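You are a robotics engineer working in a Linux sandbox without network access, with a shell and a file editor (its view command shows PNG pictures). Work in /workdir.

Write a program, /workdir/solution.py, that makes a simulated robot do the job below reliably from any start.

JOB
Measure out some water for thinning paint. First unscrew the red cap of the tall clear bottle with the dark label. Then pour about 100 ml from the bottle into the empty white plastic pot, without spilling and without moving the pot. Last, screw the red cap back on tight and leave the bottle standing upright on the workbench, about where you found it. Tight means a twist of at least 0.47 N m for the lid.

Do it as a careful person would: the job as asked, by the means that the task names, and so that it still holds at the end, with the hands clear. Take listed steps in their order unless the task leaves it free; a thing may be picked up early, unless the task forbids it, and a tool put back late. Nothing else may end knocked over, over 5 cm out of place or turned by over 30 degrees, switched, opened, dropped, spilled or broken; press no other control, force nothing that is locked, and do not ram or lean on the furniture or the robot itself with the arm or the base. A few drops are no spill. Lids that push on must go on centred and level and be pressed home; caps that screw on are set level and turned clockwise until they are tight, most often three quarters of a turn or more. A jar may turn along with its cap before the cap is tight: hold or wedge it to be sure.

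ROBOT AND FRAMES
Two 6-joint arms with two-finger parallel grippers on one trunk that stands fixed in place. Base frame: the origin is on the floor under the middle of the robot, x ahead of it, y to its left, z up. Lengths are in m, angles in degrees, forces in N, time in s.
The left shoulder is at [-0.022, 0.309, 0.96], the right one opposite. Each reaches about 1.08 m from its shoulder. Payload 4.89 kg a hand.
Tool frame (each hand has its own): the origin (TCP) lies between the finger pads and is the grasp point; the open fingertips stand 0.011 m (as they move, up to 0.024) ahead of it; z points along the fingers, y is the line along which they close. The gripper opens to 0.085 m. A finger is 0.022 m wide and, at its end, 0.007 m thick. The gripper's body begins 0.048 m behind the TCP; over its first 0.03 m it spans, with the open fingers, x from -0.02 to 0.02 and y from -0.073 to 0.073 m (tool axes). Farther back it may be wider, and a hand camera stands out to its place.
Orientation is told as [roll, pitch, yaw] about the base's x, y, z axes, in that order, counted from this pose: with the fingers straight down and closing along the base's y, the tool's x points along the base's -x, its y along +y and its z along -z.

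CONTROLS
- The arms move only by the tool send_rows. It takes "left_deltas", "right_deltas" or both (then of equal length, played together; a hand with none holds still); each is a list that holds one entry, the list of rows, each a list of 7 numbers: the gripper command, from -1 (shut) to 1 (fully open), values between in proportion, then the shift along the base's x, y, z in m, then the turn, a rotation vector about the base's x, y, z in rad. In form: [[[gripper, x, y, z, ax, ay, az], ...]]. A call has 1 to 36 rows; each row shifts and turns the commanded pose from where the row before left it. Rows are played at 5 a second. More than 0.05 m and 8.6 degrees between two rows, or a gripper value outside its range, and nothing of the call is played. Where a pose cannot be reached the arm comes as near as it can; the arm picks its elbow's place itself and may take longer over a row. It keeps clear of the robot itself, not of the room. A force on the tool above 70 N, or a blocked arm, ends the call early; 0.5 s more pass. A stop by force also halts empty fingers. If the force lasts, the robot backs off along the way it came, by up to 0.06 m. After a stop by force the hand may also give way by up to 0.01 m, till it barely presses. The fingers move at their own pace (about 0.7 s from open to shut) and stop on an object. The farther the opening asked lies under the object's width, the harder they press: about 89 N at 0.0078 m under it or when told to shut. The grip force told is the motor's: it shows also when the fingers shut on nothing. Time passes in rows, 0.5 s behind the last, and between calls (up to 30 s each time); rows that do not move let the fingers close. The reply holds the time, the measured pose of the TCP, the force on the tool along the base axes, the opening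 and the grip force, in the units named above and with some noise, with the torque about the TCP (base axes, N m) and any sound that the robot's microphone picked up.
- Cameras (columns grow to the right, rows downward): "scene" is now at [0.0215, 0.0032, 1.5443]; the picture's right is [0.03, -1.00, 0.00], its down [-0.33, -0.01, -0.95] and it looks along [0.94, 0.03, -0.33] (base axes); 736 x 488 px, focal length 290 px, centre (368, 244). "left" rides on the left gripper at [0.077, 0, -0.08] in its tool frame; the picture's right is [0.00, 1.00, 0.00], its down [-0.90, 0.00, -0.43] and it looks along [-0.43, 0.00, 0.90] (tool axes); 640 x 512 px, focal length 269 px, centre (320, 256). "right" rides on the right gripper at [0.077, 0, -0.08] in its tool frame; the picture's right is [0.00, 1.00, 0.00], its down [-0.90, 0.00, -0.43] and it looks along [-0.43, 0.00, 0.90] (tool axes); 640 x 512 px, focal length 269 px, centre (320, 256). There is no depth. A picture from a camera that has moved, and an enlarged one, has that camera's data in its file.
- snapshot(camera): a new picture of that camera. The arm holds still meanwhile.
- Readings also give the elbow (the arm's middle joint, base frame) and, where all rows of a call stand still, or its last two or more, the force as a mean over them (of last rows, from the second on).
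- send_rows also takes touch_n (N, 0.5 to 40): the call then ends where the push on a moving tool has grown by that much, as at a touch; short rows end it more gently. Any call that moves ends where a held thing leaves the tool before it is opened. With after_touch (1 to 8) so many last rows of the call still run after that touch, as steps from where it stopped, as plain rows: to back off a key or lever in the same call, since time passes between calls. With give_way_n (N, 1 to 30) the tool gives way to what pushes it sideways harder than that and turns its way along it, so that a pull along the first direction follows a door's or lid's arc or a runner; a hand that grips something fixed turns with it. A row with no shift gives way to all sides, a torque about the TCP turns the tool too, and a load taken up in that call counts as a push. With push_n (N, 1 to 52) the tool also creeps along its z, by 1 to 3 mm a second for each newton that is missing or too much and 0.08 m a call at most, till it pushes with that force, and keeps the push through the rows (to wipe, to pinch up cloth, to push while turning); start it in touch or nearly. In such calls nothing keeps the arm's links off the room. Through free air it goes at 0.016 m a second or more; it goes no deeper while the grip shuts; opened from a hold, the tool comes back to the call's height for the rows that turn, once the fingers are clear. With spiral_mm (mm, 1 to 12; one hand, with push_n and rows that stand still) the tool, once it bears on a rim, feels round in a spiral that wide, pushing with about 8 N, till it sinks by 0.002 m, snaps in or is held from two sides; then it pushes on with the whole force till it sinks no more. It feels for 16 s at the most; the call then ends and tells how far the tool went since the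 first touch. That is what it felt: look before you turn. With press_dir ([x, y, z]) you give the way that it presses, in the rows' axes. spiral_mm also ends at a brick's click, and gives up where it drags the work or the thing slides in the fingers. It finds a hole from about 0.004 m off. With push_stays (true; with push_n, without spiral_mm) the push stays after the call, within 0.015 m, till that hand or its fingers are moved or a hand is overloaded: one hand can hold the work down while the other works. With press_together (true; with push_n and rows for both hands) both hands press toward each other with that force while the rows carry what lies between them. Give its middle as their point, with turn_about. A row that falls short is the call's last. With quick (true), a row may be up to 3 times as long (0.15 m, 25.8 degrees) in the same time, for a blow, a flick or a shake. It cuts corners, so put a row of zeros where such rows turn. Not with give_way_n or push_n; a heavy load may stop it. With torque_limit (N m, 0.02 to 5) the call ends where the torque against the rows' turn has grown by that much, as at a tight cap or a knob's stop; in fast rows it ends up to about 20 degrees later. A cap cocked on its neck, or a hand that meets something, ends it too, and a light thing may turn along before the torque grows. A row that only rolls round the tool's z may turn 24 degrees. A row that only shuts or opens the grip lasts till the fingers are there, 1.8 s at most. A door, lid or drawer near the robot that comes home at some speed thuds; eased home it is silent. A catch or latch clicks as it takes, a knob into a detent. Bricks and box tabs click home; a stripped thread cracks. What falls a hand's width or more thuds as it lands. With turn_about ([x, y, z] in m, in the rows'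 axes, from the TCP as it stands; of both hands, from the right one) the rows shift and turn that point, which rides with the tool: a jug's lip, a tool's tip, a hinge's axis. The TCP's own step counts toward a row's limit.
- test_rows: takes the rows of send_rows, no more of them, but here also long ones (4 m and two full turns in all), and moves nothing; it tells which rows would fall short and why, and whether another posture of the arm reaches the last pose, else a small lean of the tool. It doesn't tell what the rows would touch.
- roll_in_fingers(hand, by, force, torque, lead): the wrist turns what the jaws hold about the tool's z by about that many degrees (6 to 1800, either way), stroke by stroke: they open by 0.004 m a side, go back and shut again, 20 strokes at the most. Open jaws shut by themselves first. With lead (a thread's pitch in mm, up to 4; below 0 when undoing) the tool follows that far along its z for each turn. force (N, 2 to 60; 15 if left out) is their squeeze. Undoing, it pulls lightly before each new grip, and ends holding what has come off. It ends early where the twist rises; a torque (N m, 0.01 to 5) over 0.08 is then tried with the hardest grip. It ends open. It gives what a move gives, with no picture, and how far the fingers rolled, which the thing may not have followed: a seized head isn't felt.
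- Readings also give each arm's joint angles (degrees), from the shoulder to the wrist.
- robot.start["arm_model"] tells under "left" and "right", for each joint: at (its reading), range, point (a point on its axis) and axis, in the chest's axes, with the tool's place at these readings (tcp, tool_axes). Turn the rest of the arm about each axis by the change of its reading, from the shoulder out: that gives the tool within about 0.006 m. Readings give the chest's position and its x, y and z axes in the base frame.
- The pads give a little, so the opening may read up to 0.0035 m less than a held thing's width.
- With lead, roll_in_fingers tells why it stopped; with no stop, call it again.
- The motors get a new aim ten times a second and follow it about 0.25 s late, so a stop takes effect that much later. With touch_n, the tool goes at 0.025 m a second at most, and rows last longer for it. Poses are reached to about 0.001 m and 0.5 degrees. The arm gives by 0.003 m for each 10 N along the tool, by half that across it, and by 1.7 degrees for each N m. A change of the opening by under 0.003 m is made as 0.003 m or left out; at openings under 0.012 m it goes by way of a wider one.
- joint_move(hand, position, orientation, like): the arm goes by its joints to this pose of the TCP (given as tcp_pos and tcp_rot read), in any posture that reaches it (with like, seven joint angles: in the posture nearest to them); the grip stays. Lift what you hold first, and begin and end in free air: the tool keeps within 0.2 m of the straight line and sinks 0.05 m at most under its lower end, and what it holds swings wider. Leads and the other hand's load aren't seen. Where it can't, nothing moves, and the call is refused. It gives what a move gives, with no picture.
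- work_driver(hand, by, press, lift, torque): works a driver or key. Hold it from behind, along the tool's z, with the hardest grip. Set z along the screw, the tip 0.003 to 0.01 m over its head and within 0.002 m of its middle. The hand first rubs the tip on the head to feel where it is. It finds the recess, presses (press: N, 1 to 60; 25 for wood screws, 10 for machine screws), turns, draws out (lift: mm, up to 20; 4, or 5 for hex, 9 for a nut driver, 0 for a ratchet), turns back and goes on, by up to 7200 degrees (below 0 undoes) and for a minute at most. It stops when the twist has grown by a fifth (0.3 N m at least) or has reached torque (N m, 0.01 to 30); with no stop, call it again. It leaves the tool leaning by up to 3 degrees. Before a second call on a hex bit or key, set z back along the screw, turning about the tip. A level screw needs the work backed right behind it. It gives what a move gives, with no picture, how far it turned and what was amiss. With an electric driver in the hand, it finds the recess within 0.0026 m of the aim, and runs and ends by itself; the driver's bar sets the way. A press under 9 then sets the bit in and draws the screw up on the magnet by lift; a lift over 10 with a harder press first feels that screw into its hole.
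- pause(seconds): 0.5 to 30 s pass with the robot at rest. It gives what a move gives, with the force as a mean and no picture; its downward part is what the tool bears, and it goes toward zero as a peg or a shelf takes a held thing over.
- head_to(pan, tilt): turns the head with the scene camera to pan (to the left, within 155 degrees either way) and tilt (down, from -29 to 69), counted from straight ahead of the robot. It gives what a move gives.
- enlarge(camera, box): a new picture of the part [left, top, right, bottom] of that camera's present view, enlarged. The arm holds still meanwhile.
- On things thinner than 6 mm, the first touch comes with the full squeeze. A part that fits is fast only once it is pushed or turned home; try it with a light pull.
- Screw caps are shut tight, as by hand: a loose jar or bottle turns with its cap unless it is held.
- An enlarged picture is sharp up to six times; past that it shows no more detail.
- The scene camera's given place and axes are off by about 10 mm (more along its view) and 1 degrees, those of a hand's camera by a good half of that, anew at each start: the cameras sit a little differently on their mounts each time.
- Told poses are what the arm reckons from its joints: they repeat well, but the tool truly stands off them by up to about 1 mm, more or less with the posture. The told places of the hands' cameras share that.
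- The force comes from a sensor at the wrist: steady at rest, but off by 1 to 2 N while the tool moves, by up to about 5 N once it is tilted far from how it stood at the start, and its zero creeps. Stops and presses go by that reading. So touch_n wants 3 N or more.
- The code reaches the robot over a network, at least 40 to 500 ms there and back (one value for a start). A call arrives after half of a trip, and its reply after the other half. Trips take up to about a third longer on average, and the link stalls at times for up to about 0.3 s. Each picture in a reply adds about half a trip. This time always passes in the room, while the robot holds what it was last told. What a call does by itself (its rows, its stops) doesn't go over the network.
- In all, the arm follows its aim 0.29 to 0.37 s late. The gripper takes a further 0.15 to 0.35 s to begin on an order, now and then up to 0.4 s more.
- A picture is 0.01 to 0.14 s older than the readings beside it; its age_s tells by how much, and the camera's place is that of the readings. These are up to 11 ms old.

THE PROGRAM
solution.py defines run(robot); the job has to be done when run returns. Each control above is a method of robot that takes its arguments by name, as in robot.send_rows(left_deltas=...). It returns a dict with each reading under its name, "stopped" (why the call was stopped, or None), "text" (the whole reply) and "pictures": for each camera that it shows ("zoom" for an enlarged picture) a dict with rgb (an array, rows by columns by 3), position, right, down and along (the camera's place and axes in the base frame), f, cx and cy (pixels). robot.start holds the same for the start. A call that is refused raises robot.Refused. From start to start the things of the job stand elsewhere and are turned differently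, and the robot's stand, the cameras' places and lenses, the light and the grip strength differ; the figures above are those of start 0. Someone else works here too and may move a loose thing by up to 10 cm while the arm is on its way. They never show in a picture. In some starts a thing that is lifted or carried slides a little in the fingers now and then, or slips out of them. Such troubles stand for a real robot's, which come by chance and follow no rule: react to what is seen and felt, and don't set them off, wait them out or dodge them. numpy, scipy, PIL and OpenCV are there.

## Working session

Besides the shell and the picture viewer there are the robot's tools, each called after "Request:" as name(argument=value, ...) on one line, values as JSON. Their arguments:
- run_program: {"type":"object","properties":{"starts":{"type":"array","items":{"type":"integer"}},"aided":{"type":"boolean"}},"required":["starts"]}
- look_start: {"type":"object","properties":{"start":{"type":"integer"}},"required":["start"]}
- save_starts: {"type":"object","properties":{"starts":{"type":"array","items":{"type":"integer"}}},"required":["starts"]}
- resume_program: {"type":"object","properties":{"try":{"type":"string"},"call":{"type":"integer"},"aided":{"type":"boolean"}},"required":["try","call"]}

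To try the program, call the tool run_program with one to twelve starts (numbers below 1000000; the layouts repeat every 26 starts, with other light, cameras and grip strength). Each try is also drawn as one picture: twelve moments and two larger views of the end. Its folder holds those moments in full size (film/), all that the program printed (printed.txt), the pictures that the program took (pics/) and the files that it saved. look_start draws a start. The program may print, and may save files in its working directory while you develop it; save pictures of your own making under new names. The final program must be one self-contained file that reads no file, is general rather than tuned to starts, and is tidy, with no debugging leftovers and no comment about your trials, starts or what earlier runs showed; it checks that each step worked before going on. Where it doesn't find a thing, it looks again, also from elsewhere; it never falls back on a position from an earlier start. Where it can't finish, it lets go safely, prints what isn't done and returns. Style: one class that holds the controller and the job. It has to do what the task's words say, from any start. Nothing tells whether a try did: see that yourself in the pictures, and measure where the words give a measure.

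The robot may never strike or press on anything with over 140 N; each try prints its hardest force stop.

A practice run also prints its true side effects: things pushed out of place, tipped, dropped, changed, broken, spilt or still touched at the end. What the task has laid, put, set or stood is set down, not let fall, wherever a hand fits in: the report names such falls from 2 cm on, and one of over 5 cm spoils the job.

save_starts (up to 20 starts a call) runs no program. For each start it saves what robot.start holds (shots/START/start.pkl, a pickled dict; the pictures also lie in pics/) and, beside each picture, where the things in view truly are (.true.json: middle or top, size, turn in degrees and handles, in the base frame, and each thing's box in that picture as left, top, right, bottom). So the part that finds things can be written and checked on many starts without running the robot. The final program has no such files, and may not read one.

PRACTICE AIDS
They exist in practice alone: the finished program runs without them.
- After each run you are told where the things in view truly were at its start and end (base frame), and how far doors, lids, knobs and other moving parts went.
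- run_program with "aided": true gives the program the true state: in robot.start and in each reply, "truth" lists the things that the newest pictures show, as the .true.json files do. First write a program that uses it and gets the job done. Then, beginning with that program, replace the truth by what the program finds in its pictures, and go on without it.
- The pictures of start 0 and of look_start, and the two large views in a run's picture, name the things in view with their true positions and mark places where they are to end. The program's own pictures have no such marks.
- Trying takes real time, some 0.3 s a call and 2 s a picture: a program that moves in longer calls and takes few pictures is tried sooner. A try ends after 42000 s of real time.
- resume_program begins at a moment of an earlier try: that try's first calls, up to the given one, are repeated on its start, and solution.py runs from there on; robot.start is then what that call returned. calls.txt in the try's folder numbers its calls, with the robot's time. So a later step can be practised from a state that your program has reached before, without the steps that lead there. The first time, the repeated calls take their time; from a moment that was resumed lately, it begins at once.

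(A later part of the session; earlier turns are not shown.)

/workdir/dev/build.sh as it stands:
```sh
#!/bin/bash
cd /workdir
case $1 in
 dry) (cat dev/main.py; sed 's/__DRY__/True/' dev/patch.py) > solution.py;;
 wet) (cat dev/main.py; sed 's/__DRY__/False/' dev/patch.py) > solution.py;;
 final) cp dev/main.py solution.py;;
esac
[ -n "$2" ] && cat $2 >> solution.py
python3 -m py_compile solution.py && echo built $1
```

```bash
cd /workdir; sed -n 1,420p dev/main.py
```

```text
"""Open the water bottle, pour 100 ml into the mixing pot, close the bottle tight and stand it back.

The left hand holds the bottle and pours; the right hand works the cap, and first brings the bottle
over if it stands beyond the left hand's reach. Things are found by fitting their outlines to the
pictures. The water is measured by the weight that the left wrist loses.
"""
import time
import warnings

import cv2
import numpy as np
from scipy.spatial import ConvexHull
from scipy.spatial.transform import Rotation

UP = np.array([0.0, 0.0, 1.0])
FINGERS_DOWN = np.diag([-1.0, 1.0, -1.0])
FINGERS_AHEAD = np.array([[0.0, 0.0, 1.0], [0.0, -1.0, 0.0], [1.0, 0.0, 0.0]])

# The job.
AMOUNT = 100.0          # ml
SHORT_BY = 10.0         # ml; a larger shortfall is topped up
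TWIST = 0.65            # N m; leaves a margin over the 0.47 asked for
THREAD_LEAD = 3.0       # mm
NEWTON_PER_ML = 0.00981

# The things, in m. Heights count from the bench top.
BENCH = 0.91
BODY_RADIUS, LABEL_TOP = 0.038, 0.133
RING_RADIUS, RING_HEIGHT = 0.0165, 0.220    # the red ring that stays on the neck
MOUTH_RADIUS, MOUTH_HEIGHT = 0.0115, 0.243
CAP_HEIGHT = 0.235
POT_RADIUS, POT_HEIGHT = 0.0436, 0.085
CAP_PROFILE = ((0.011, 0.015), (0.0105, 0.0162), (0.009, 0.017), (-0.011, 0.017))
INNER_PROFILE = ((0.0, 0.030), (0.012, 0.037), (0.155, 0.037), (0.208, MOUTH_RADIUS))

# How they are handled.
OPEN, ON_BOTTLE, ON_CAP = 0.085, 0.067, 0.028    # openings asked of the jaws
GRIP_HEIGHT = 0.125
CARRY_LIFT = 0.04
CAP_HOVER = 0.045
CAP_STATION = np.array([0.57, -0.10, BENCH + GRIP_HEIGHT + CARRY_LIFT])    # both hands reach well here
CAP_STATION_HEADING = -50
SIDE_POSTURE = (20, 35, 0, 90, 25, -90, 0)
TOP_POSTURE = (20, 10, 0, 70, 80, 90, 20)
ARM_LAG = 0.33          # s


class WaterMeasurer:
    """The controller and the job."""

    def __init__(self, robot):
        self.robot = robot
        self.readings = robot.start
        self.arms = robot.start["arm_model"]
        self.chest = np.array(robot.start["chest position"])
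        self.opening = {"left": OPEN, "right": OPEN}
        self.views = {}             # per camera: its latest full picture, a hand camera's in tool axes
        self.calibrated = set()
        self.bottle = self.pot = None    # points on the bench top
        self.home = None            # where the bottle was found, and the heading it was taken with
        self.stand = None           # where the left hand takes it and sets it down, and the heading
        self.fetch_heading = None   # the right hand's heading at the stand, if it brought the bottle
        self.holder = None          # the hand that has the bottle
        self.capped = True
        self.cap_in_hand = False
        self.parting = None         # how cap and neck stood when they came apart
        self.full_weight = None
        self.poured = 0.0
        self.content = None         # ml in the bottle, once a pour has told

    # ---------------------------------------------------------------- geometry

    @staticmethod
    def unit(vector):
        return vector / np.linalg.norm(vector)

    @staticmethod
    def turned(axis, degrees):
        return cv2.Rodrigues(np.asarray(axis, float) * np.radians(degrees))[0]

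    @classmethod
    def level(cls, heading):
        """Tool axes with the fingers level and the camera on top."""
        return cls.turned(UP, heading) @ FINGERS_AHEAD

    @staticmethod
    def gap(point, start, end):
        """Distance in plan from a point to a stretch."""
        way, offset = (end - start)[:2], (point - start)[:2]
        return np.linalg.norm(offset - way * np.clip(offset @ way / (way @ way + 1e-9), 0, 1))

    @staticmethod
    def circles(*profile):
        """Points on level circles, each given as (height, radius)."""
        a = np.linspace(0, 2 * np.pi, 60, endpoint=False)
        return np.concatenate([np.c_[r * np.cos(a), r * np.sin(a), np.full_like(a, z)] for z, r in profile])

    def joints_for(self, hand, position, axes, posture):
        """Joint angles near a posture that reach a pose, or None."""
        arm = self.arms[hand]
        angles = np.array(posture, float)
        for _ in range(60):
            turn, shift, points, directions = np.eye(3), self.chest, [], []
            for point, axis, change in zip(np.array(arm["point"]), np.array(arm["axis"]), angles - arm["at"]):
                points.append(turn @ point + shift)
                directions.append(turn @ axis)
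                turn = turn @ self.turned(axis, change)
                shift = points[-1] - turn @ point
            tcp = turn @ arm["tcp"] + shift
            twist = Rotation.from_matrix(axes @ np.array(arm["tool_axes"]) @ turn.T).as_rotvec()
            error = np.r_[position - tcp, 0.3 * twist]
            if np.linalg.norm(error) < 3e-4:
                return angles
            jacobian = np.c_[np.cross(directions, tcp - np.array(points)), 0.3 * np.array(directions)].T
            step = np.degrees(jacobian.T @ np.linalg.solve(jacobian @ jacobian.T + 1e-4 * np.eye(6), error))
            angles = np.clip(angles + step * min(1, 15 / np.abs(step).max()), *np.array(arm["range"]).T)
        return None

    def strain(self, hand, position, axes):
        """How awkward a level pose is for an arm; infinite if it is near full stretch or a wrist lock."""
        angles = self.joints_for(hand, position, axes, SIDE_POSTURE)
        if angles is None or angles[3] < 28 or abs(angles[5] + 90) > 55:
            return np.inf
        return abs(angles[5] + 90) / 60 + max(0, 50 - angles[3]) / 20

    def heading_to(self, hand, place):
        """The best heading for taking the bottle at a place, with the arm clear of the pot; or None."""
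        costs = {}
        for heading in range(-60, 61, 5):
            axes = self.level(heading)
            room = self.gap(self.pot, place - 0.45 * axes[:, 2], place)
            if room > 0.12:
                costs[heading] = (self.strain(hand, place + GRIP_HEIGHT * UP, axes)
                                  + abs(heading) / 90 + 20 * max(0, 0.18 - room))
        best = min(costs, key=costs.get, default=None)
        return best if best is not None and np.isfinite(costs[best]) else None

    # ---------------------------------------------------------------- moving

    def call(self, control, **arguments):
        self.readings = getattr(self.robot, control)(**arguments)
        return self.readings

    def pose(self, hand):
        turn = Rotation.from_euler("xyz", self.readings[hand + "_tcp_rot"], degrees=True)
        return np.array(self.readings[hand + "_tcp_pos"]), turn.as_matrix() @ FINGERS_DOWN

    def play(self, hand, steps, **options):
        """Play steps of shift and turn. Returns why they ended early, or None."""
        rows = [[2 * self.opening[hand] / OPEN - 1] + [float(v) for v in step] for step in steps]
        for first in range(0, len(rows), 36):
            stopped = self.call("send_rows", **{hand + "_deltas": [rows[first:first + 36]]}, **options)["stopped"]
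            if stopped:
                return stopped
        return None

    def steps_to(self, hand, position, axes, stride):
        """Equal steps in a straight line to a pose, and a still one for the arm to settle."""
        here, now = self.pose(hand)
        twist = np.zeros(3) if axes is None else Rotation.from_matrix(axes @ now.T).as_rotvec()
        count = int(np.ceil(max(np.linalg.norm(position - here) / stride, np.degrees(np.linalg.norm(twist)) / 7, 1)))
        return [np.r_[position - here, twist] / count] * count + [np.zeros(6)]

    def move(self, hand, position, axes=None, stride=0.03, within=0.006):
        """Go to a pose through free air."""
        for _ in range(3):
            stopped = self.play(hand, self.steps_to(hand, position, axes, stride))
            miss = np.linalg.norm(self.pose(hand)[0] - position)
            if stopped or miss < within:
                break
        if miss > 0.006:
            raise RuntimeError(f"the {hand} hand did not get where it was sent ({stopped or 'out of reach'})")

    def lower(self, hand, depth):
        """Go down slowly till something is touched. Tells whether it was."""
        return bool(self.play(hand, self.steps_to(hand, self.pose(hand)[0] - depth * UP, None, 0.0025), touch_n=4))

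    def swing(self, hand, position, axes, posture):
        """Go to a pose by the joints, in the given posture."""
        angles = self.joints_for(hand, np.array(position), axes, posture)
        with warnings.catch_warnings():
            warnings.simplefilter("ignore")    # level fingers are a gimbal lock of these angles
            orientation = Rotation.from_matrix(axes @ FINGERS_DOWN).as_euler("xyz", degrees=True)
        self.call("joint_move", hand=hand, position=[float(v) for v in position], orientation=orientation.tolist(),
                  like=[float(v) for v in (posture if angles is None else angles)])

    def spin(self, degrees):
        """Turn the right hand about the vertical."""
        count = int(np.ceil(abs(degrees) / 20))
        if count:
            self.play("right", [np.r_[0, 0, 0, np.radians(degrees / count) * UP]] * count + [np.zeros(6)])

    def set_jaws(self, hand, opening):
        self.opening[hand] = opening
        self.play(hand, [np.zeros(6)])

    def bearing(self, hand, seconds=0.5):
        """The upward force on a hand at rest."""
        return self.call("pause", seconds=seconds)[hand + "_mean force"][2]

    def ready_pose(self, hand):
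        """A level pose beside the bench's front, out of the scene camera's way."""
        side = 1 if hand == "left" else -1
        return np.array([0.58, side * 0.40, 1.2]), self.level(-side * 20)

    def rest(self, hand):
        """Take an empty hand out of the way: the left stays level, the right ends with the fingers down."""
        is_level = abs(self.pose(hand)[1][2, 2]) < 0.9
        if is_level:
            self.move(hand, *self.ready_pose(hand), stride=0.045)
        if hand == "right":
            self.swing(hand, (0.40, -0.55, 1.30), FINGERS_DOWN, TOP_POSTURE)
        elif not is_level:
            self.swing(hand, *self.ready_pose(hand), SIDE_POSTURE)

    # ---------------------------------------------------------------- pictures

    def picture(self, camera, around=None, radius=0.0):
        """A new picture, enlarged on the surroundings of some points if these are given."""
        tcp, axes = (np.zeros(3), np.eye(3)) if camera == "scene" else self.pose(camera)
        directions = ("right", "down", "along")
        if around is None or camera not in self.views:
            pic = dict(self.robot.snapshot(camera=camera)["pictures"][camera])
            if camera not in self.calibrated:
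                self.views[camera] = dict(pic, position=axes.T @ (pic["position"] - tcp),
                                          **{key: axes.T @ pic[key] for key in directions})
        view = self.views[camera]
        if around is not None:
            local = (np.atleast_2d(around) - tcp) @ axes
            pixels = self.project(view, local)
            margin = view["f"] * radius / np.linalg.norm(local - view["position"], axis=1, keepdims=True)
            size = np.array(np.shape(view["rgb"])[1::-1])
            low = np.clip((pixels - margin).min(0), 0, size - 40)
            high = np.clip((pixels + margin).max(0), low + 40, size)
            box = [int(v) for v in (*low, *high)]
            pic = dict(self.robot.enlarge(camera=camera, box=box)["pictures"]["zoom"])
        return dict(pic, position=tcp + axes @ view["position"], **{key: np.array(pic[key]) for key in directions})

    @staticmethod
    def project(pic, points):
        offset = points - pic["position"]
        depth = np.maximum(offset @ pic["along"], 1e-3)
        return np.stack([pic["cx"] + pic["f"] * (offset @ pic["right"]) / depth,
                         pic["cy"] + pic["f"] * (offset @ pic["down"]) / depth], -1)

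    @staticmethod
    def sample(image, pixels):
        """Values of a one-channel image at an (n, m, 2) array of pixel places."""
        return cv2.remap(image, (pixels - 0.5).astype(np.float32), None, cv2.INTER_LINEAR,
                         borderMode=cv2.BORDER_REPLICATE)

    @staticmethod
    def channels(pic):
        return cv2.split(cv2.GaussianBlur(np.asarray(pic["rgb"], np.float32), (0, 0), 0.7))

    def redness(self, pic):
        """About 1 on red plastic, also under a highlight; about 0 on wood, tiles and greys."""
        r, g, b = self.channels(pic)
        return np.clip((r - g - np.abs(g - b)) / (r + 30) / 0.45, 0, 1.3)

    def greyness(self, pic):
        """Higher on white plastic than on wood."""
        r, _, b = self.channels(pic)
        return 10 * np.log((b + 8) / (r + 8))

    def against_bench(self, pic):
        """How much greener, bluer and darker than the bench top each pixel is, as logarithms."""
        r, g, b = (np.log(c + 8) for c in self.channels(pic))
        bench = r >= np.percentile(r, 75)
        return [c - np.median(c[bench]) for c in (g - r, b - r, -r)]

    def outline(self, pic, solid, convex=True, count=72):
        """Evenly spaced points on the outline of a solid, with their outward normals in the picture.

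        A solid that is not convex is given as the loop of its outline, clockwise in the picture.
        """
        pixels = self.project(pic, solid)
        loop = ConvexHull(pixels, qhull_options="QJ").vertices if convex else np.arange(len(solid))
        loop = np.r_[loop, loop[0]]
        edges = np.diff(pixels[loop], axis=0)
        lengths = np.linalg.norm(edges, axis=1)
        ends = np.r_[0, np.cumsum(lengths)]
        along = (np.arange(count) + 0.5) * ends[-1] / count
        i = np.searchsorted(ends, along) - 1
        share = ((along - ends[i]) / lengths[i])[:, None]
        points = solid[loop[i]] * (1 - share) + solid[loop[i + 1]] * share
        return points, np.c_[edges[i, 1], -edges[i, 0]] / lengths[i, None]

    def contrast(self, pic, image, points, normals, shifts, margin):
        """For each shift of an outline: how clearly (up to 1) the image is higher inside it than outside."""
        pixels = self.project(pic, points + shifts[:, None])
        step = self.sample(image, pixels - margin * normals) - self.sample(image, pixels + margin * normals)
        return np.tanh(1.5 * step).mean(1)

    def fit(self, pic, image, solids, place, spans, seen=None, convex=True):
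        """Shift solids from a place, within the vectors `spans`, till their outlines match the image.

        `seen(points, normals)` picks the parts of the outlines to use. Returns the place and its contrast.
        """
        spans = np.array(spans)
        for _ in range(12):
            points, normals = map(np.concatenate, zip(*[self.outline(pic, place + s, convex) for s in solids]))
            if seen:
                chosen = seen(points - place, normals)
                points, normals = points[chosen], normals[chosen]
            pixels = self.project(pic, points)
            travel = [100 * np.linalg.norm(self.project(pic, points + s / 100) - pixels, axis=1).mean() for s in spans]
            pitch = np.clip(max(travel) / 12, 0.15, 30)
            counts = np.clip(np.ceil(travel / pitch), 3, 12).astype(int)
            grid = np.meshgrid(*[np.linspace(-1, 1, 2 * n + 1) for n in counts])
            shifts = np.stack(grid, -1).reshape(-1, len(spans)) @ spans
            blur = max(0.6 * pitch, 1.0)
            scores = self.contrast(pic, cv2.GaussianBlur(image, (0, 0), blur), points, normals, shifts, 1.5 * blur)
            best = shifts[[scores.argmax()]]
            place = place + best[0]
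            if pitch <= 0.15:
                break
            spans = spans * np.minimum(2.5 / counts, 0.6)[:, None]
        return place, self.contrast(pic, image, points, normals, best, 3.0)[0]

    def sight_spans(self, pic, place, depth, across, upward=None):
        """Search vectors along and across the line of sight to a place."""
        return [depth * self.unit(place - pic["position"]), across * pic["right"], (upward or across) * pic["down"]]

    def calibrate(self, hand):
        """Correct a hand camera's place by where it sees the dark faces of the open finger pads."""
        pic = self.picture(hand)
        tcp, axes = self.pose(hand)
        pads = [np.array([[x, y, z] for x in (-0.011, 0.011) for z in (-0.024, 0.011)]) @ axes.T
                for y in (-OPEN / 2, OPEN / 2)]
        place, score = self.fit(pic, -2 * np.log(self.channels(pic)[0] + 10), pads, tcp, 0.02 * axes.T,
                                seen=lambda points, _: points @ axes[:, 2] > -0.022)
        if score > 0.55:
            correction = tcp - place
            self.views[hand]["position"] = self.views[hand]["position"] + axes.T @ correction
            self.calibrated.add(hand)
            pic["position"] = pic["position"] + correction
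        return pic

    def fit_cap(self, pic, guess, spans):
        """The middle of the cap on the bottle, by its top and flanks; or None."""
        place, score = self.fit(pic, self.redness(pic), [self.circles(*CAP_PROFILE)], guess, spans,
                                seen=lambda points, _: points[:, 2] > CAP_PROFILE[-1][0] + 0.0005)
        return place if score > 0.45 else None

    def fit_ring_face(self, pic, guess, spans, upright=UP):
        """The middle of the neck's ring as seen from the side; or None."""
        toward = pic["position"] - guess
        toward = toward - upright * (toward @ upright)
        a = np.linspace(-1, 1, 25)[:, None] * np.arccos(RING_RADIUS / np.linalg.norm(toward))
        arc = RING_RADIUS * (np.cos(a) * self.unit(toward) + np.sin(a) * np.cross(upright, self.unit(toward)))
        loop = np.r_[arc + 0.0018 * upright, arc[::-1] - 0.0018 * upright]
        place, score = self.fit(pic, self.redness(pic), [loop], guess, spans, convex=False)
        return place if score > 0.35 else None

    def fit_pot(self, pic, reach):
        """The pot's place on the bench, sought within some reach of where it was thought to be; or None."""
        rim = self.circles((POT_HEIGHT, POT_RADIUS))
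        if (self.pot - pic["position"]) @ pic["along"] < 0.15:
            return None
        place, score = self.fit(pic, self.greyness(pic), [rim], self.pot, reach * np.eye(3)[:2])
        return place if score > 0.6 else None

    # ---------------------------------------------------------------- finding things from the head

    def search_bench(self, pic, rate):
        """The best place on the bench, and its rating. `rate(middle, shifts)` rates those round a middle."""
        grid = np.meshgrid(np.arange(-0.1, 0.1, 0.004), np.arange(-0.1, 0.1, 0.003), [0.0])
        shifts = np.stack(grid, -1).reshape(-1, 3)
        best, best_rating = None, 0.0
        for x in (0.7, 0.9, 1.1):
            for y in np.arange(-0.7, 0.55, 0.2):
                middle = np.array([x, y, BENCH])
                pixels = self.project(pic, middle + shifts + POT_HEIGHT * UP)
                in_view = np.all((pixels > 0) & (pixels < np.shape(pic["rgb"])[1::-1]), axis=1)
                ratings = rate(middle, shifts) * in_view if in_view.any() else np.zeros(1)
                if ratings.max() > best_rating:
                    best, best_rating = middle + shifts[ratings.argmax()], ratings.max()
        return best, best_rating

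    def find_bottle(self, pic):
        """A red cap over a label with a teal upper border; or None."""
        red = cv2.GaussianBlur(self.redness(pic), (0, 0), 1.0)
        green, blue, _ = self.against_bench(pic)
        teal = cv2.dilate(np.clip((green - 0.22) / 0.15, 0, 1), np.ones((5, 1)))
        label = np.clip(blue / 0.1, 0, 1)
        cap = self.circles((CAP_HEIGHT + 0.011, RING_RADIUS), (RING_HEIGHT - 0.002, RING_RADIUS))

        def rate(middle, shifts):
            def on_front(image, *heights):
                points = self.circles(*[(z, BODY_RADIUS) for z in heights])[::3]
                points = points[points[:, :2] @ self.unit((pic["position"] - middle)[:2]) > 0.02]
                return self.sample(image, self.project(pic, middle + points + shifts[:, None])).mean(1)

            return (self.contrast(pic, red, *self.outline(pic, middle + cap, count=24), shifts, 2.0)
                    * on_front(teal, LABEL_TOP - 0.005) * on_front(label, 0.06, 0.1))

        place, rating = self.search_bench(pic, rate)
        return place if rating > 0.1 else None

    def find_pot(self, pic):
        """A round mouth, bluer than the wood all round, over an evenly pale wall; or None."""
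        green, blue, dark = self.against_bench(pic)
        grey = cv2.GaussianBlur(self.greyness(pic), (0, 0), 1.0)
        uneven = np.hypot(*np.gradient(cv2.GaussianBlur(dark, (0, 0), 1.0)))
        pale = ((dark < 1.3) & (green < 0.25) & (blue > -0.08) & (uneven < 0.1)).astype(np.float32)
        rim = self.circles((POT_HEIGHT, POT_RADIUS))
        inside = self.circles((POT_HEIGHT, 0.025), (0.025, 0.022))[::5]

        def rate(middle, shifts):
            points, normals = self.outline(pic, middle + rim, count=32)
            quarters = [self.contrast(pic, grey, p, n, shifts, 2.0)
                        for p, n in zip(np.split(points, 4), np.split(normals, 4))]
            paleness = self.sample(pale, self.project(pic, middle + inside + shifts[:, None])).mean(1)
            return np.sort(quarters, axis=0)[:3].mean(0) * paleness ** 2

        place, rating = self.search_bench(pic, rate)
        return place if rating > 0.7 else None

    def survey(self, *things):
```

```bash
cd /workdir; sed -n 420,740p dev/main.py
```

```text
    def survey(self, *things):
        """Find the named things with the scene camera, turning the head as needed. Returns the last picture."""
        missing = list(things)
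        for pan, radius in ((-8, 0.45), (10, 0.3), (-8, 0.3), (-26, 0.3), (24, 0.3), (-38, 0.3)):
            self.call("head_to", pan=pan, tilt=32)
            self.views.pop("scene", None)
            pic = self.picture("scene", np.array([0.88, 0.88 * np.tan(np.radians(pan)), BENCH + 0.09]), radius)
            for thing in list(missing):
                place = self.find_bottle(pic) if thing == "bottle" else self.find_pot(pic)
                if place is not None:
                    setattr(self, thing, place)
                    missing.remove(thing)
            if not missing:
                return pic
        raise RuntimeError(f"the {' and the '.join(missing)} could not be found")

    def clear_places(self, pic, places):
        """Those of the places round which a scene picture shows bare bench."""
        green, blue, dark = self.against_bench(pic)
        bare = ((np.abs(green) < 0.12) & (np.abs(blue) < 0.25) & (dark < 0.9)).astype(np.float32)
        patch = self.circles((0, 0.02), (0, 0.04), (0, 0.055))
        return places[self.sample(bare, self.project(pic, places[:, None] + patch)).mean(1) > 0.93]

    # ---------------------------------------------------------------- handling the bottle

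    def sight_bottle(self, hand, pic=None, reach=0.015):
        """Look at the bottle's top from the side and correct the bottle's place. Tells whether it was seen."""
        guess = self.bottle + (CAP_HEIGHT if self.capped else RING_HEIGHT) * UP
        pic = pic or self.picture(hand, guess, 0.03 + reach)
        spans = self.sight_spans(pic, guess, 0.015 + reach, reach, 0.012)
        top = self.fit_cap(pic, guess, spans) if self.capped else self.fit_ring_face(pic, guess, spans)
        if top is None or abs(top[2] - guess[2]) > 0.012:
            return False
        self.bottle = np.r_[top[:2], BENCH]
        return True

    def face_bottle(self, hand, heading, back, above):
        axes = self.level(heading)
        self.move(hand, self.bottle + (GRIP_HEIGHT + above) * UP - back * axes[:, 2], axes, stride=0.04)

    def look_from_afar(self, hand, heading):
        """Come up to the bottle and see where it and the pot really are. Tells whether the bottle was seen."""
        self.face_bottle(hand, heading, 0.24, 0.06)
        pic = self.picture(hand) if hand in self.calibrated else self.calibrate(hand)
        pot = self.fit_pot(pic, 0.05)
        if pot is not None:
            self.pot = pot
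        return self.sight_bottle(hand, pic, 0.07) and self.sight_bottle(hand)

    def grasp(self, hand, heading):
        """Take the bottle where it stands, after a last look. Tells whether the jaws have it."""
        self.face_bottle(hand, heading, 0.11, 0.025)
        if hand not in self.calibrated:
            self.calibrate(hand)
        if not self.sight_bottle(hand):
            return False
        self.face_bottle(hand, heading, 0.075, 0.0)
        self.move(hand, self.bottle + GRIP_HEIGHT * UP, self.level(heading), stride=0.02)
        self.holder = hand
        self.set_jaws(hand, ON_BOTTLE)
        if self.readings[hand + "_gripper_width"] < ON_BOTTLE + 0.0012:
            self.release(heading)
        return self.holder is not None

    def release(self, heading):
        """Let go of the standing bottle and draw the hand back."""
        hand, self.holder = self.holder, None
        self.set_jaws(hand, OPEN)
        self.face_bottle(hand, heading, 0.11, 0.025)

    def grasp_again(self, hand, heading):
        for _ in range(3):
            if self.grasp(hand, heading):
                return
            self.look_from_afar(hand, heading)
        raise RuntimeError("the bottle could not be taken up again")

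    def lift(self, heading):
        """Lift the grasped bottle; take it anew if its weight does not come onto the hand."""
        hand = self.holder
        for _ in range(4):
            standing = self.bearing(hand)
            self.move(hand, self.bottle + (GRIP_HEIGHT + CARRY_LIFT) * UP, stride=0.01)
            if standing - self.bearing(hand) > 1.5 and self.readings[hand + "_grip_force"] > 8:
                return
            self.release(heading)
            self.grasp_again(hand, heading)
        raise RuntimeError("the bottle keeps slipping out of the fingers")

    def carry(self, position, axes):
        """Carry the bottle upright to a pose, over the pot if that is in the way."""
        hand = self.holder
        here = self.pose(hand)[0]
        if self.gap(self.pot, here, position) < POT_RADIUS + BODY_RADIUS + 0.03:
            height = BENCH + POT_HEIGHT + GRIP_HEIGHT + CARRY_LIFT
            self.move(hand, np.r_[here[:2], height])
            self.move(hand, np.r_[position[:2], height], axes, stride=0.025)
        self.move(hand, position, axes, stride=0.025)
        if self.readings[hand + "_gripper_width"] < ON_BOTTLE + 0.0008 and self.readings[hand + "_grip_force"] < 5:
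            self.holder = None
            raise RuntimeError("the bottle has left the fingers")

    def set_down(self, place, heading):
        """Stand the bottle at a place, by touch since it may hang lower than it was taken, and let go."""
        hand = self.holder
        self.carry(place + (GRIP_HEIGHT + CARRY_LIFT) * UP, self.level(heading))
        hanging = self.bearing(hand)
        for _ in range(4):
            above = self.pose(hand)[0][2] - BENCH - GRIP_HEIGHT
            if above < 0.003 or not self.lower(hand, above + 0.004) or self.bearing(hand) > hanging + 2:
                break
        self.bottle = place
        self.release(heading)

    def weigh(self):
        """The weight of the standing bottle in the left hand.

        The wrist sensor's zero shifts whenever the arm moves, so the arm holds the bottle just clear
        of the bench and keeps still while the jaws let it settle.
        """
        grip = self.pose("left")[0]
        for _ in range(3):
            self.move("left", grip + 0.0035 * UP)
            loaded = self.bearing("left", 1.0)
            self.set_jaws("left", 0.082)
            self.bearing("left")
            weight = self.bearing("left", 1.0) - loaded
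            self.move("left", grip)
            self.set_jaws("left", ON_BOTTLE)
            if weight > 1.5:
                return weight
        raise RuntimeError("the bottle could not be weighed")

    def take_from_bench(self):
        """Grasp the bottle where it was found, with the left hand if that reaches it. Returns the heading."""
        for _ in range(5):
            plans = ((hand, self.heading_to(hand, self.bottle)) for hand in ("left", "right"))
            hand, heading = next((plan for plan in plans if plan[1] is not None), ("right", 0))
            if hand == "right":
                self.swing(hand, *self.ready_pose(hand), SIDE_POSTURE)
            seen = self.look_from_afar(hand, heading)
            heading = self.heading_to(hand, self.bottle)
            if seen and heading is not None and self.grasp(hand, heading):
                return heading
            self.rest(hand)
            if not seen or heading is not None:
                self.survey("bottle", "pot")
        raise RuntimeError("the bottle could not be grasped")

    def choose_stand(self, scene):
        """A bare place between bottle and pot that both hands reach, with the right hand's heading for it."""
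        places = np.array([[self.pot[0] + ahead, self.pot[1] - aside, BENCH]
                           for ahead in (0.0, -0.025, 0.025, -0.05) for aside in np.arange(0.26, 0.17, -0.02)])
        for place in self.clear_places(scene, places):
            heading = self.heading_to("right", place)
            if heading is not None and self.heading_to("left", place + [0.01, -0.01, 0]) is not None:
                return place, heading
        raise RuntimeError("there is no free place that both hands reach")

    def take_bottle(self):
        """Find bottle and pot, get the bottle into the left hand, weigh it and lift it."""
        self.rest("right")
        self.rest("left")
        scene = self.survey("bottle", "pot")
        heading = self.take_from_bench()
        self.home = (self.bottle, heading)
        if self.holder == "right":
            place, fetch_heading = self.choose_stand(scene)
            self.lift(heading)
            self.set_down(place, fetch_heading)
            self.fetch_heading = fetch_heading
            self.rest("right")
            self.look_from_afar("left", self.heading_to("left", place))
            heading = self.heading_to("left", self.bottle)
            if heading is None:
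                raise RuntimeError("the left hand does not reach the bottle")
            self.grasp_again("left", heading)
        self.stand = (self.bottle, heading)
        self.full_weight = self.weigh()
        self.lift(heading)

    def put_back(self):
        """Stand the bottle where it was found and see that it is there."""
        if self.holder == "left":
            self.set_down(*self.stand)
        hand = "left"
        if self.fetch_heading is not None:
            self.rest("left")
            self.lay_cap_down()
            self.swing("right", *self.ready_pose("right"), SIDE_POSTURE)
            self.look_from_afar("right", self.fetch_heading)
            self.grasp_again("right", self.fetch_heading)
            self.lift(self.fetch_heading)
        if self.holder == "right":
            hand = "right"
            self.set_down(*self.home)
        stands = self.sight_bottle(hand) and np.linalg.norm(self.bottle - self.home[0]) < 0.03
        self.rest(hand)
        if not stands:
            raise RuntimeError("the bottle is not seen standing where it was found")

    def ring_in_hand(self):
        """Where the open bottle's ring is in the left hand's tool frame.

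        As grasped it lies at the upper edge of the picture or beyond; a slide brings it into view.
        """
        pic = self.picture("left")
        tcp, axes = self.pose("left")
        grasped = np.array([RING_HEIGHT - GRIP_HEIGHT, 0, 0])
        ring = self.fit_ring_face(pic, tcp + axes @ (grasped - [0.015, 0, 0]),
                                  axes.T * [[0.022], [0.003], [0.012]], upright=axes[:, 0])
        return grasped if ring is None else axes.T @ (ring - tcp) * [1, 0, 1]

    # ---------------------------------------------------------------- the cap

    def look_both_ways(self, locate, half_turn):
        """Locate something under the right hand from opposite sides, so that the camera's errors cancel.

        `locate()` returns the camera's place and the thing's, or None. The hand ends half a turn on.
        """
        first = locate()
        self.spin(half_turn)
        second = locate()
        if first is None or second is None:
            return None
        height = (first[1][2] + second[1][2]) / 2
        return np.mean([eye + (place - eye) * (height - eye[2]) / (place[2] - eye[2])
                        for eye, place in (first, second)], axis=0)

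    def locate_cap(self, guess):
        pic = self.picture("right", guess, 0.05)
        place = self.fit_cap(pic, guess, self.sight_spans(pic, guess, 0.035, 0.022))
        return None if place is None else (pic["position"], place)

    def held_cap(self, pic=None):
        """Where the cap is in the right hand's tool frame; or None."""
        tcp, axes = self.pose("right")
        guess = tcp + 0.012 * axes[:, 2]
        pic = pic or self.picture("right", guess, 0.04)
        place = self.fit_cap(pic, guess, self.sight_spans(pic, guess, 0.015, 0.01))
        return None if place is None else axes.T @ (place - tcp)

    def locate_ring(self, guess):
        """See the ring of the open neck from above, past the cap in the fingers."""
        tcp, axes = self.pose("right")
        pic = self.picture("right", np.array([guess, tcp + 0.012 * axes[:, 2]]), 0.03)
        red, cap = self.redness(pic), self.held_cap(pic)
        if cap is None:
            return None
        hidden = self.project(pic, tcp + axes @ cap + 1.15 * self.circles(*CAP_PROFILE))
        cv2.fillConvexPoly(red, cv2.convexHull(hidden.astype(np.int32)), 0)
        ring = self.circles((0.0018, RING_RADIUS), (-0.0018, RING_RADIUS))
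        place, score = self.fit(pic, red, [ring], guess, self.sight_spans(pic, guess, 0.015, 0.012),
                                seen=lambda _, normals: normals[:, 1] < 0.1)
        return (pic["position"], place) if score > 0.4 else None

    def straighten(self, top):
        """Pitch the left hand if the bottle's top, seen at `top`, leans in the fingers. Tells whether it did."""
        tcp, axes = self.pose("left")
        lean = (top - tcp) @ self.unit(axes[:, 2] * [1, 1, 0])
        if abs(lean - 0.001) < 0.0045:
            return False
        self.move("left", tcp, self.turned(axes[:, 1], np.degrees((lean - 0.001) / 0.12)) @ axes)
        return True

    def find_cap(self):
        """Bring the open right hand over the held bottle and locate its cap."""
        guess = self.pose("left")[0] + (CAP_HEIGHT - GRIP_HEIGHT - 0.005) * UP
        for attempt in range(4):
            self.move("right", guess + (0.07 + 0.01 * attempt) * UP, FINGERS_DOWN, stride=0.045)
            if attempt == 0:
                self.calibrate("right")
            cap = self.look_both_ways(lambda: self.locate_cap(guess), 180)
            self.spin(-180)
            if cap is not None and (attempt >= 2 or not self.straighten(cap)):
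                return cap
        raise RuntimeError("the cap is not seen on the bottle")

    def turn_cap_off(self):
        """Undo the cap under the right hand and lift it clear. Tells whether the fingers have it."""
        for _ in range(3):
            stopped = self.call("roll_in_fingers", hand="right", by=-900, force=30, lead=-THREAD_LEAD)["stopped"]
            if stopped:
                break
        tcp, axes = self.pose("right")
        self.cap_in_hand = "still held" in (stopped or "")
        self.set_jaws("right", ON_CAP if self.cap_in_hand else OPEN)
        cap = self.held_cap()
        self.move("right", tcp + CAP_HOVER * UP, stride=0.008)
        self.cap_in_hand = (self.cap_in_hand and cap is not None and self.held_cap() is not None
                            and self.readings["right_gripper_width"] > ON_CAP + 0.002)
        if self.cap_in_hand:
            self.capped = False
            self.parting = {"tcp": tcp, "axes": axes, "cap": cap}
        return self.cap_in_hand

    def right_yaw(self):
        """The right hand's turn about the vertical, within the half turn that it works in."""
        return (self.readings["right_tcp_rot"][2] + 90) % 360 - 90

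    def unscrew(self):
        """Take the cap off, note how cap and neck stood, and hold the cap aside."""
        self.carry(CAP_STATION, self.level(CAP_STATION_HEADING))
        for _ in range(3):
            cap = self.find_cap()
            self.move("right", cap + 0.045 * UP, FINGERS_DOWN)
            self.move("right", cap + 0.0165 * UP, stride=0.012, within=0.0005)
            if self.turn_cap_off():
                break
            self.set_jaws("right", OPEN)
            self.spin(-self.right_yaw())
        else:
            raise RuntimeError("the cap did not come off")
        guess = cap - (CAP_HEIGHT - RING_HEIGHT) * UP
        ring = self.look_both_ways(lambda: self.locate_ring(guess), -180)
        self.parting["ring"] = guess if ring is None else ring
        self.move("right", self.pose("right")[0] + [-0.05, -0.22, 0])

    def seat_cap(self):
        """Line the cap up with the neck and set it on. Tells whether it went all the way down."""
        parting = self.parting
```

```bash
cd /workdir; sed -n 740,1013p dev/main.py; cat dev/patch.py; cat /tmp/t9.py
```

```text
        parting = self.parting
        tcp, axes = self.pose("left")
        guess = tcp + axes @ self.ring_in_hand()
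        self.move("right", np.r_[self.pose("right")[0][:2], guess[2] + 0.085])
        self.move("right", parting["tcp"] + guess - parting["ring"] + CAP_HOVER * UP,
                  self.turned(UP, 180) @ parting["axes"])
        ring = self.look_both_ways(lambda: self.locate_ring(guess), 180)
        cap = self.held_cap()
        if ring is not None and cap is not None and not self.straighten(ring):
            aim = parting["tcp"] + ring - parting["ring"] - parting["axes"] @ ((cap - parting["cap"]) * [1, 0, 1])
            self.move("right", aim + 0.014 * UP, parting["axes"], stride=0.012, within=0.0003)
            if self.lower("right", 0.036):
                now = self.held_cap()
                depth = aim[2] - self.pose("right")[0][2] + (0 if now is None else now[2] - cap[2])
                if depth < 0.003:
                    self.play("right", [np.zeros(6)] * 5, push_n=5, spiral_mm=3)
                    depth = aim[2] - self.pose("right")[0][2]
                if 0.003 <= depth < 0.015:
                    return True
            self.move("right", self.pose("right")[0] + CAP_HOVER * UP, stride=0.01)
        self.spin(-180)
        return False

    def tighten(self):
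        """Turn the seated cap home. Tells whether it came tight, and only after a fair length of thread."""
        turned = 0.0
        for _ in range(3):
            reply = self.call("roll_in_fingers", hand="right", by=720, force=30, lead=THREAD_LEAD, torque=TWIST)
            turned += abs(reply["fingers rolled"])
            if reply["stopped"]:
                break
        self.cap_in_hand = False
        self.opening["right"] = 0.05
        return "rose to the torque" in (reply["stopped"] or "") and turned > 150

    def screw_on(self):
        """Put the cap back on tight; one that binds early is taken off and set on afresh."""
        for _ in range(3):
            self.carry(CAP_STATION, self.level(CAP_STATION_HEADING))
            if not any(self.seat_cap() for _ in range(5)):
                raise RuntimeError("the cap could not be set on the neck")
            tight = self.tighten()
            self.capped = True
            self.set_jaws("right", OPEN)
            self.move("right", self.pose("right")[0] + 0.06 * UP)
            self.spin(-self.right_yaw())
            if tight:
                self.move("right", self.pose("right")[0] + [-0.05, -0.22, 0], stride=0.045)
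                return
            self.unscrew()
        raise RuntimeError("the cap did not come tight")

    def lay_cap_down(self):
        """Lay a cap that could not be put back on the bench, beside the bottle."""
        if not self.cap_in_hand:
            return
        place = self.stand[0] + [0, -0.14, 0.07]
        for pitch in (70, 55, 40, 25):
            axes = self.turned([0, 1, 0], pitch) @ FINGERS_AHEAD
            if self.joints_for("right", place, axes, SIDE_POSTURE) is not None:
                self.swing("right", place + [-0.1, 0, 0.18], axes, SIDE_POSTURE)
                self.move("right", place, axes)
                self.lower("right", 0.07)
                self.set_jaws("right", 0.05)
                self.cap_in_hand = False
                self.move("right", place + [-0.1, 0, 0.18])
                self.set_jaws("right", OPEN)
                self.rest("right")
                return
        raise RuntimeError("the right hand finds no place for the cap")

    # ---------------------------------------------------------------- pouring

    @staticmethod
    def volumes(tilt, heads):
        """The ml in the bottle when, at a tilt, the water stands at these heights over the lip."""
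        sin, cos = np.sin(np.radians(tilt)), np.cos(np.radians(tilt))
        heights = np.arange(0.001, MOUTH_HEIGHT, 0.002)
        radii = np.interp(heights, *np.array(INNER_PROFILE).T)
        axis = MOUTH_RADIUS * sin - (MOUTH_HEIGHT - heights) * cos
        cut = np.clip((np.reshape(heads, (-1, 1)) - axis) / sin / radii, -1, 1)
        return (radii ** 2 * (np.arccos(-cut) + cut * np.sqrt(1 - cut ** 2))).sum(1) * 0.002 * 1e6

    def tilt_for(self, volume, head):
        """The tilt at which this volume stands at this height over the lip."""
        tilts = np.arange(100.0, 39.0, -1.0)
        return float(np.interp(volume, [self.volumes(tilt, head)[0] for tilt in tilts], tilts))

    def drained(self, volumes, openness, tilts, seconds):
        """What is left of these volumes after a time in which the tilt goes from tilts[0] to tilts[1].

        The lip is taken as a round weir; `openness` scales its flow.
        """
        heads = np.linspace(0, 0.03, 31)
        count = max(int(np.ceil(seconds / 0.05)), 1)
        for i in range(count):
            if i == 0 or tilts[0] != tilts[1]:
                table = self.volumes(tilts[0] + (tilts[1] - tilts[0]) * (i + 0.5) / count, heads)
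            flow = 0.2 * (1000 * np.interp(volumes, table, heads)) ** 1.9
            volumes = volumes - openness * flow * max(seconds, 0) / count
        return volumes

    @staticmethod
    def pour_height(tilt, lip):
        """The lowest TCP height at a tilt that keeps the lip over the rim, and bottle and hand off the bench."""
        sin, cos = np.sin(np.radians(tilt)), np.cos(np.radians(tilt))
        return BENCH + max(POT_HEIGHT + 0.018 + MOUTH_RADIUS * sin - lip * cos,
                           (MOUTH_HEIGHT - lip + 0.02) * cos + BODY_RADIUS * sin + 0.02,
                           0.09 * sin + 0.02 * cos)

    def tilt(self):
        return np.degrees(np.arccos(np.clip(self.pose("left")[1][2, 0], -1, 1)))

    def tilt_to(self, goal, lip, stride):
        """Roll the left hand to a tilt in steps of at most `stride` degrees. Returns how long the steps take."""
        tcp, axes = self.pose("left")
        tilts = np.linspace(self.tilt(), goal, int(np.ceil(abs(goal - self.tilt()) / stride + 1e-6)) + 1)
        heights = np.r_[tcp[2], [self.pour_height(tilt, lip) for tilt in tilts[1:]]]
        axis = self.unit(axes[:, 2] * [1, 1, 0])
        stopped = self.play("left", [np.r_[rise * UP, np.radians(turn) * axis]
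                                     for rise, turn in zip(np.diff(heights), np.diff(tilts))])
        if stopped:
            raise RuntimeError(f"tilting the bottle was stopped ({stopped})")
        return 0.2 * (len(tilts) - 1)

    def pour_heading(self):
        """A heading from which the left hand reaches the pot with the bottle's foot toward the free side."""
        for heading in (0, 10, 20, -10, 30, -20):
            axes = self.level(heading)
            if np.isfinite(self.strain("left", self.pot + 0.1 * UP - 0.12 * axes[:, 1] + 0.02 * axes[:, 2], axes)):
                return heading
        raise RuntimeError("the left hand does not reach the pot")

    def look_at_pot(self):
        """Carry the bottle up to the pot and measure where that is. Returns the hand's level axes."""
        for _ in range(5):
            axes = self.level(self.pour_heading())
            self.carry(self.pot + 0.185 * UP - 0.14 * axes[:, 2] - 0.18 * axes[:, 1], axes)
            pot = self.fit_pot(self.picture("left", self.pot + POT_HEIGHT * UP, 0.11), 0.05)
            if pot is None:
                self.survey("pot")
                continue
            shift, self.pot = np.linalg.norm(pot - self.pot), pot
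            if shift < 0.015:
                return axes
        raise RuntimeError("the pot is not seen from the hand")

    def pot_from_head(self):
        return self.fit_pot(self.picture("scene", self.pot + POT_HEIGHT * UP, 0.13), 0.07)

    def line_up(self):
        """Bring the mouth over the pot, tilted but not yet pouring. Returns how far the lip is from the TCP."""
        for _ in range(4):
            axes = self.look_at_pot()
            before = self.pot_from_head()
            ring = self.ring_in_hand()
            if ring[0] < RING_HEIGHT - GRIP_HEIGHT - 0.016:
                self.set_down(*self.stand)
                self.grasp_again("left", self.stand[1])
                self.lift(self.stand[1])
                continue
            lip = ring[0] + MOUTH_HEIGHT - RING_HEIGHT
            place = self.pot - (lip + 0.012) * axes[:, 1] - ring[2] * axes[:, 2]
            self.move("left", np.r_[place[:2], self.pour_height(0, lip) + 0.01], axes, stride=0.025)
            self.tilt_to(45, lip, 5)
            after = self.pot_from_head()
            if before is None or (after is not None and np.linalg.norm(after - before) < 0.01):
                return lip
            self.tilt_to(0, lip, 5)
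        raise RuntimeError("the bottle could not be lined up with the pot")

    def pour(self, amount, lip):
        """Let about `amount` ml run out and tilt back. Returns the estimate of what ran out.

        The wrist tells weight changes only while the arm is still. So the bottle is tilted in a few steps,
        and the readings between them weigh up guesses at the fill and the flow, which bridge the moves.
        """
        starts, openness = (g.ravel() for g in np.meshgrid(np.arange(150.0, 750, 2), np.exp(np.linspace(-0.6, 0.6, 9))))
        settled = (np.log(openness) / 0.25) ** 2
        if self.content is not None:
            settled += ((starts - self.content) / 15) ** 2
        volumes, tilt, clock = starts, self.tilt(), self.readings["time"]
        offsets, trip = [], 0.5
        last_head = min(0.007, 0.003 + 4e-5 * amount)

        for _ in range(90):
            misfit = settled + (len(offsets) * np.var(offsets, axis=0) / 0.03 ** 2 if offsets else 0)
            weights = np.exp((misfit.min() - misfit) / 2)
            weights /= weights.sum()
            # What is out if the bottle is tilted back at once, or only after one more reading.
            soon = self.drained(volumes, openness, (tilt, tilt), trip + ARM_LAG + 0.1)
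            later = self.drained(soon, openness, (tilt, tilt), trip + 0.5)
            out = [weights @ (starts - left) for left in (soon, later)]
            if out[1] >= amount:
                time.sleep(float(np.interp(amount, out, [0, trip + 0.5])))
                break

            order = np.argsort(volumes)
            most = volumes[order][np.searchsorted(np.cumsum(weights[order]), 0.97)]
            goal = min(self.tilt_for(weights @ starts - amount, last_head), self.tilt_for(most, 0.013), 97)
            if goal > tilt + 0.8 and (len(offsets) >= 3 or tilt < 50):
                duration = self.tilt_to(goal, lip, 2.5)
                arrival = self.readings["time"] - 0.5 + ARM_LAG
                volumes = self.drained(volumes, openness, (tilt, tilt), arrival - duration - clock)
                volumes = self.drained(volumes, openness, (tilt, self.tilt()), duration)
                tilt, clock, settled, offsets = self.tilt(), arrival, misfit, []
            else:
                asked = self.readings["time"]
                force = self.bearing("left")
                trip = min(self.readings["time"] - asked - 0.5, trip + 0.2)
                volumes = self.drained(volumes, openness, (tilt, tilt), self.readings["time"] - 0.25 - clock)
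                offsets.append(force + NEWTON_PER_ML * volumes)
                clock = self.readings["time"] - 0.25
            volumes = self.drained(volumes, openness, (tilt, tilt), self.readings["time"] - clock)
            clock = self.readings["time"]

        duration = self.tilt_to(tilt - 15, lip, 5)
        volumes = self.drained(volumes, openness, (tilt, tilt), self.readings["time"] - 0.5 + ARM_LAG - duration - clock)
        volumes = self.drained(volumes, openness, (tilt, tilt - 15), duration)
        self.content = weights @ volumes
        return weights @ (starts - volumes)

    def measure_out(self):
        """Pour, weigh what has gone, and top up if it is too little."""
        for _ in range(3):
            lip = self.line_up()
            try:
                estimate = self.pour(AMOUNT - self.poured, lip)
                self.bearing("left", 1.0)    # the last drops fall into the pot
            finally:
                self.tilt_to(0, lip, 5)
            tcp, axes = self.pose("left")
            self.move("left", np.r_[(tcp - 0.18 * axes[:, 2])[:2], BENCH + GRIP_HEIGHT + CARRY_LIFT], stride=0.025)
            self.set_down(*self.stand)
            self.grasp_again("left", self.stand[1])
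            poured = (self.full_weight - self.weigh()) / NEWTON_PER_ML - 3    # the cap weighs about 3 g
            print(f"poured {poured - self.poured:.0f} ml by weight, {estimate:.0f} ml by the flow")
            self.poured = poured
            self.lift(self.stand[1])
            if self.poured > AMOUNT - SHORT_BY:
                break
        if abs(self.poured - AMOUNT) > 2 * SHORT_BY:
            raise RuntimeError(f"the pot got {self.poured:.0f} ml")

    # ---------------------------------------------------------------- the job

    def attempt(self, name, step):
        """Do one step of the job; say so if it fails."""
        try:
            step()
            return True
        except (RuntimeError, self.robot.Refused) as trouble:
            print(f"not done: {name}: {trouble}")
            return False

    def run(self):
        done = self.attempt("taking the bottle", self.take_bottle) and self.attempt("unscrewing", self.unscrew)
        if done:
            done = self.attempt("measuring out the water", self.measure_out)
        else:
            print("not done: measuring out the water")
        if self.cap_in_hand and self.holder:
            done &= self.attempt("screwing the cap on", self.screw_on)
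        if self.home is not None:
            done &= self.attempt("standing the bottle back", self.put_back)
        if self.cap_in_hand:
            print("not done: the bottle is left open")
            self.attempt("laying the cap down", self.lay_cap_down)
        if done:
            print(f"done: {self.poured:.0f} ml poured, cap tight, bottle back in its place")


def run(robot):
    WaterMeasurer(robot).run()


# ---- development logging
import pickle
DRY = __DRY__
W = WaterMeasurer
np.set_printoptions(precision=1, suppress=True, linewidth=200)
LOG = open('log.txt', 'w', buffering=1)
def fmt(v):
    if isinstance(v, np.ndarray): return str(np.round(v * 1000, 1)) if v.ndim == 1 else 'M'
    if isinstance(v, (tuple, list)): return '(' + ','.join(fmt(x) for x in v) + ')'
    if isinstance(v, dict): return 'pic'
    if callable(v): return 'f'
    if isinstance(v, float): return f'{v:.3f}'
    return str(v)
def log(s, *a): print(f"{s.readings['time']:6.1f}", *a, file=LOG)
def truth(s):
    o = []
    for t in s.readings.get('truth', []):
        k = {'deionised water bottle': 'B', 'lid': 'L', 'mixing pot': 'P'}.get(t['name'])
        if k: o.append(f"{k}{[round(v*1000) for v in t['centre']]}t{t['tilt']}y{t['yaw']:.0f}")
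    return ' '.join(o)
def wrap(name, tr=False):
    f = getattr(W, name)
    def g(s, *a, **k):
        r = f(s, *a, **k)
        log(s, name, fmt(a)[:60], '->', fmt(r), truth(s) if tr else '')
        return r
    setattr(W, name, g)
for n in 'find_bottle find_pot fit_pot held_cap ring_in_hand straighten weigh choose_stand lower pour line_up'.split(): wrap(n)
for n in 'grasp lift set_down look_both_ways turn_cap_off seat_cap tighten put_back look_from_afar'.split(): wrap(n, True)
_fit = W.fit
def fit(s, pic, image, solids, place, spans, seen=None, convex=True):
    p, sc = _fit(s, pic, image, solids, place, spans, seen, convex)
    import sys
    log(s, '   fit', sys._getframe(1).f_code.co_name, fmt(p), 'moved', fmt(p - place), round(float(sc), 2))
    return p, sc
W.fit = fit
_call = W.call
def call(s, c, **k):
    r = _call(s, c, **k)
    extra = [l for l in r['text'].split('\n') if l and not l.startswith(('time', 'left', 'right', 'chest', 'head'))]
    if extra: log(s, '   ', c, [e[:90] for e in extra], 'R', fmt(s.pose('right')[0]), 'L', fmt(s.pose('left')[0]))
    if s.tilt() > 50 and abs(s.pose('left')[1][2, 2]) < 0.5: log(s, '   pour', c, round(s.tilt(), 2), r.get('left_mean force', ''), r['left_ft_torque'], r['left_tcp_pos'])
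    return r
W.call = call
if DRY:
    def dry(s, amount, lip):
        s.tilt_to(70, lip, 2.5); s.picture('scene', s.pot + 0.1 * UP, 0.25); s.full_weight += 1.0
        return 100.0
    W.pour = dry
else:
    _line = W.ring_in_hand
    _tilt_to = W.tilt_to
    def tilt_to(s, goal, lip, stride):
        r = _tilt_to(s, goal, lip, stride)
        if goal == 0 and s.content is not None:
            tcp, axes = s.pose('left')
            pickle.dump(dict(cam=s.picture('scene', s.pot + 0.05 * UP, 0.12), pot=s.pot), open(f'after_scene{int(s.poured)}.pkl', 'wb'))
        return r
    W.tilt_to = tilt_to
    _put = W.put_back
    def put_back(s):
        _put(s)
        s.move('left', s.pot + [-0.11, 0, 0.16], s.turned([0, 1, 0], 30) @ FINGERS_AHEAD)
        pickle.dump(dict(cam=s.picture('left', s.pot + 0.06 * UP, 0.065), pot=s.pot), open('after_hand.pkl', 'wb'))
        s.rest('left')
    W.put_back = put_back
import sys,pickle,time,numpy as np
sys.path.insert(0,'/workdir/dev')
from main import *
class R: start=pickle.load(open('/workdir/shots/5/start.pkl','rb'))
w=WaterMeasurer(R); np.set_printoptions(precision=1,suppress=True)
for h in('left','right'): print(w.joints_for(h,*w.ready_pose(h),SIDE_POSTURE))
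print(w.joints_for('left',CAP_STATION,w.level(-50),SIDE_POSTURE))
for z in(0.12,0.175,0.21): print(w.joints_for('right',CAP_STATION+z*UP,FINGERS_DOWN,TOP_POSTURE))
w.pot=np.array([.884,.211,.91]); t=time.time(); print(w.heading_to('left',np.array([.886,-.14,.91])),w.heading_to('left',np.array([.95,-.4,.91])),time.time()-t)
for p in([.975,.06],[1.07,.0],[.75,.27],[.75,.37],[.8,-.08]): w.pot=np.r_[p,.91]; print(w.pour_heading(),end=' ')
print([ (v,round(w.tilt_for(v,0),1),round(w.tilt_for(v,0.013),1)) for v in(300,400,450,510,570,650,740)], w.volumes(1,0.0))
print([round(w.pour_height(t,.118)-.91,3) for t in (0,20,45,60,70,75,80,85,90)])
```

```bash
cd /workdir; sed -i 's/^for p in(\[.975.*$/for p in([.975,.06],[1.0,.1],[.75,.27],[.75,.37],[.8,-.08]): w.pot=np.r_[p,.91]; print(w.pour_heading(),end=" ")/' /tmp/t9.py; python3 /tmp/t9.py 2>&1 | tail -8; dev/build.sh dry
```

```text
[-38.7 -16.2   0.  116.2  10.1 -31.3   0. ]
[ 27.4  17.3   0.  101.9  29.1 -67.4   0. ]
[19.2 13.6  0.  66.9 80.6 90.  19.2]
[19.2 15.7  0.  56.1 71.8 90.  19.2]
[19.2 17.8  0.  47.7 65.5 90.  19.2]
-25 None 0.3942708969116211
0 0 0 0 0 [(300, 87.8, 93.1), (400, 85.0, 90.3), (450, 83.6, 88.9), (510, 81.9, 87.2), (570, 80.0, 85.5), (650, 76.8, 82.8), (740, 68.9, 77.7)] [778.6]
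[np.float64(0.165), np.float64(0.169), np.float64(0.149), np.float64(0.125), np.float64(0.105), np.float64(0.094), np.float64(0.094), np.float64(0.104), np.float64(0.114)]
built dry
```

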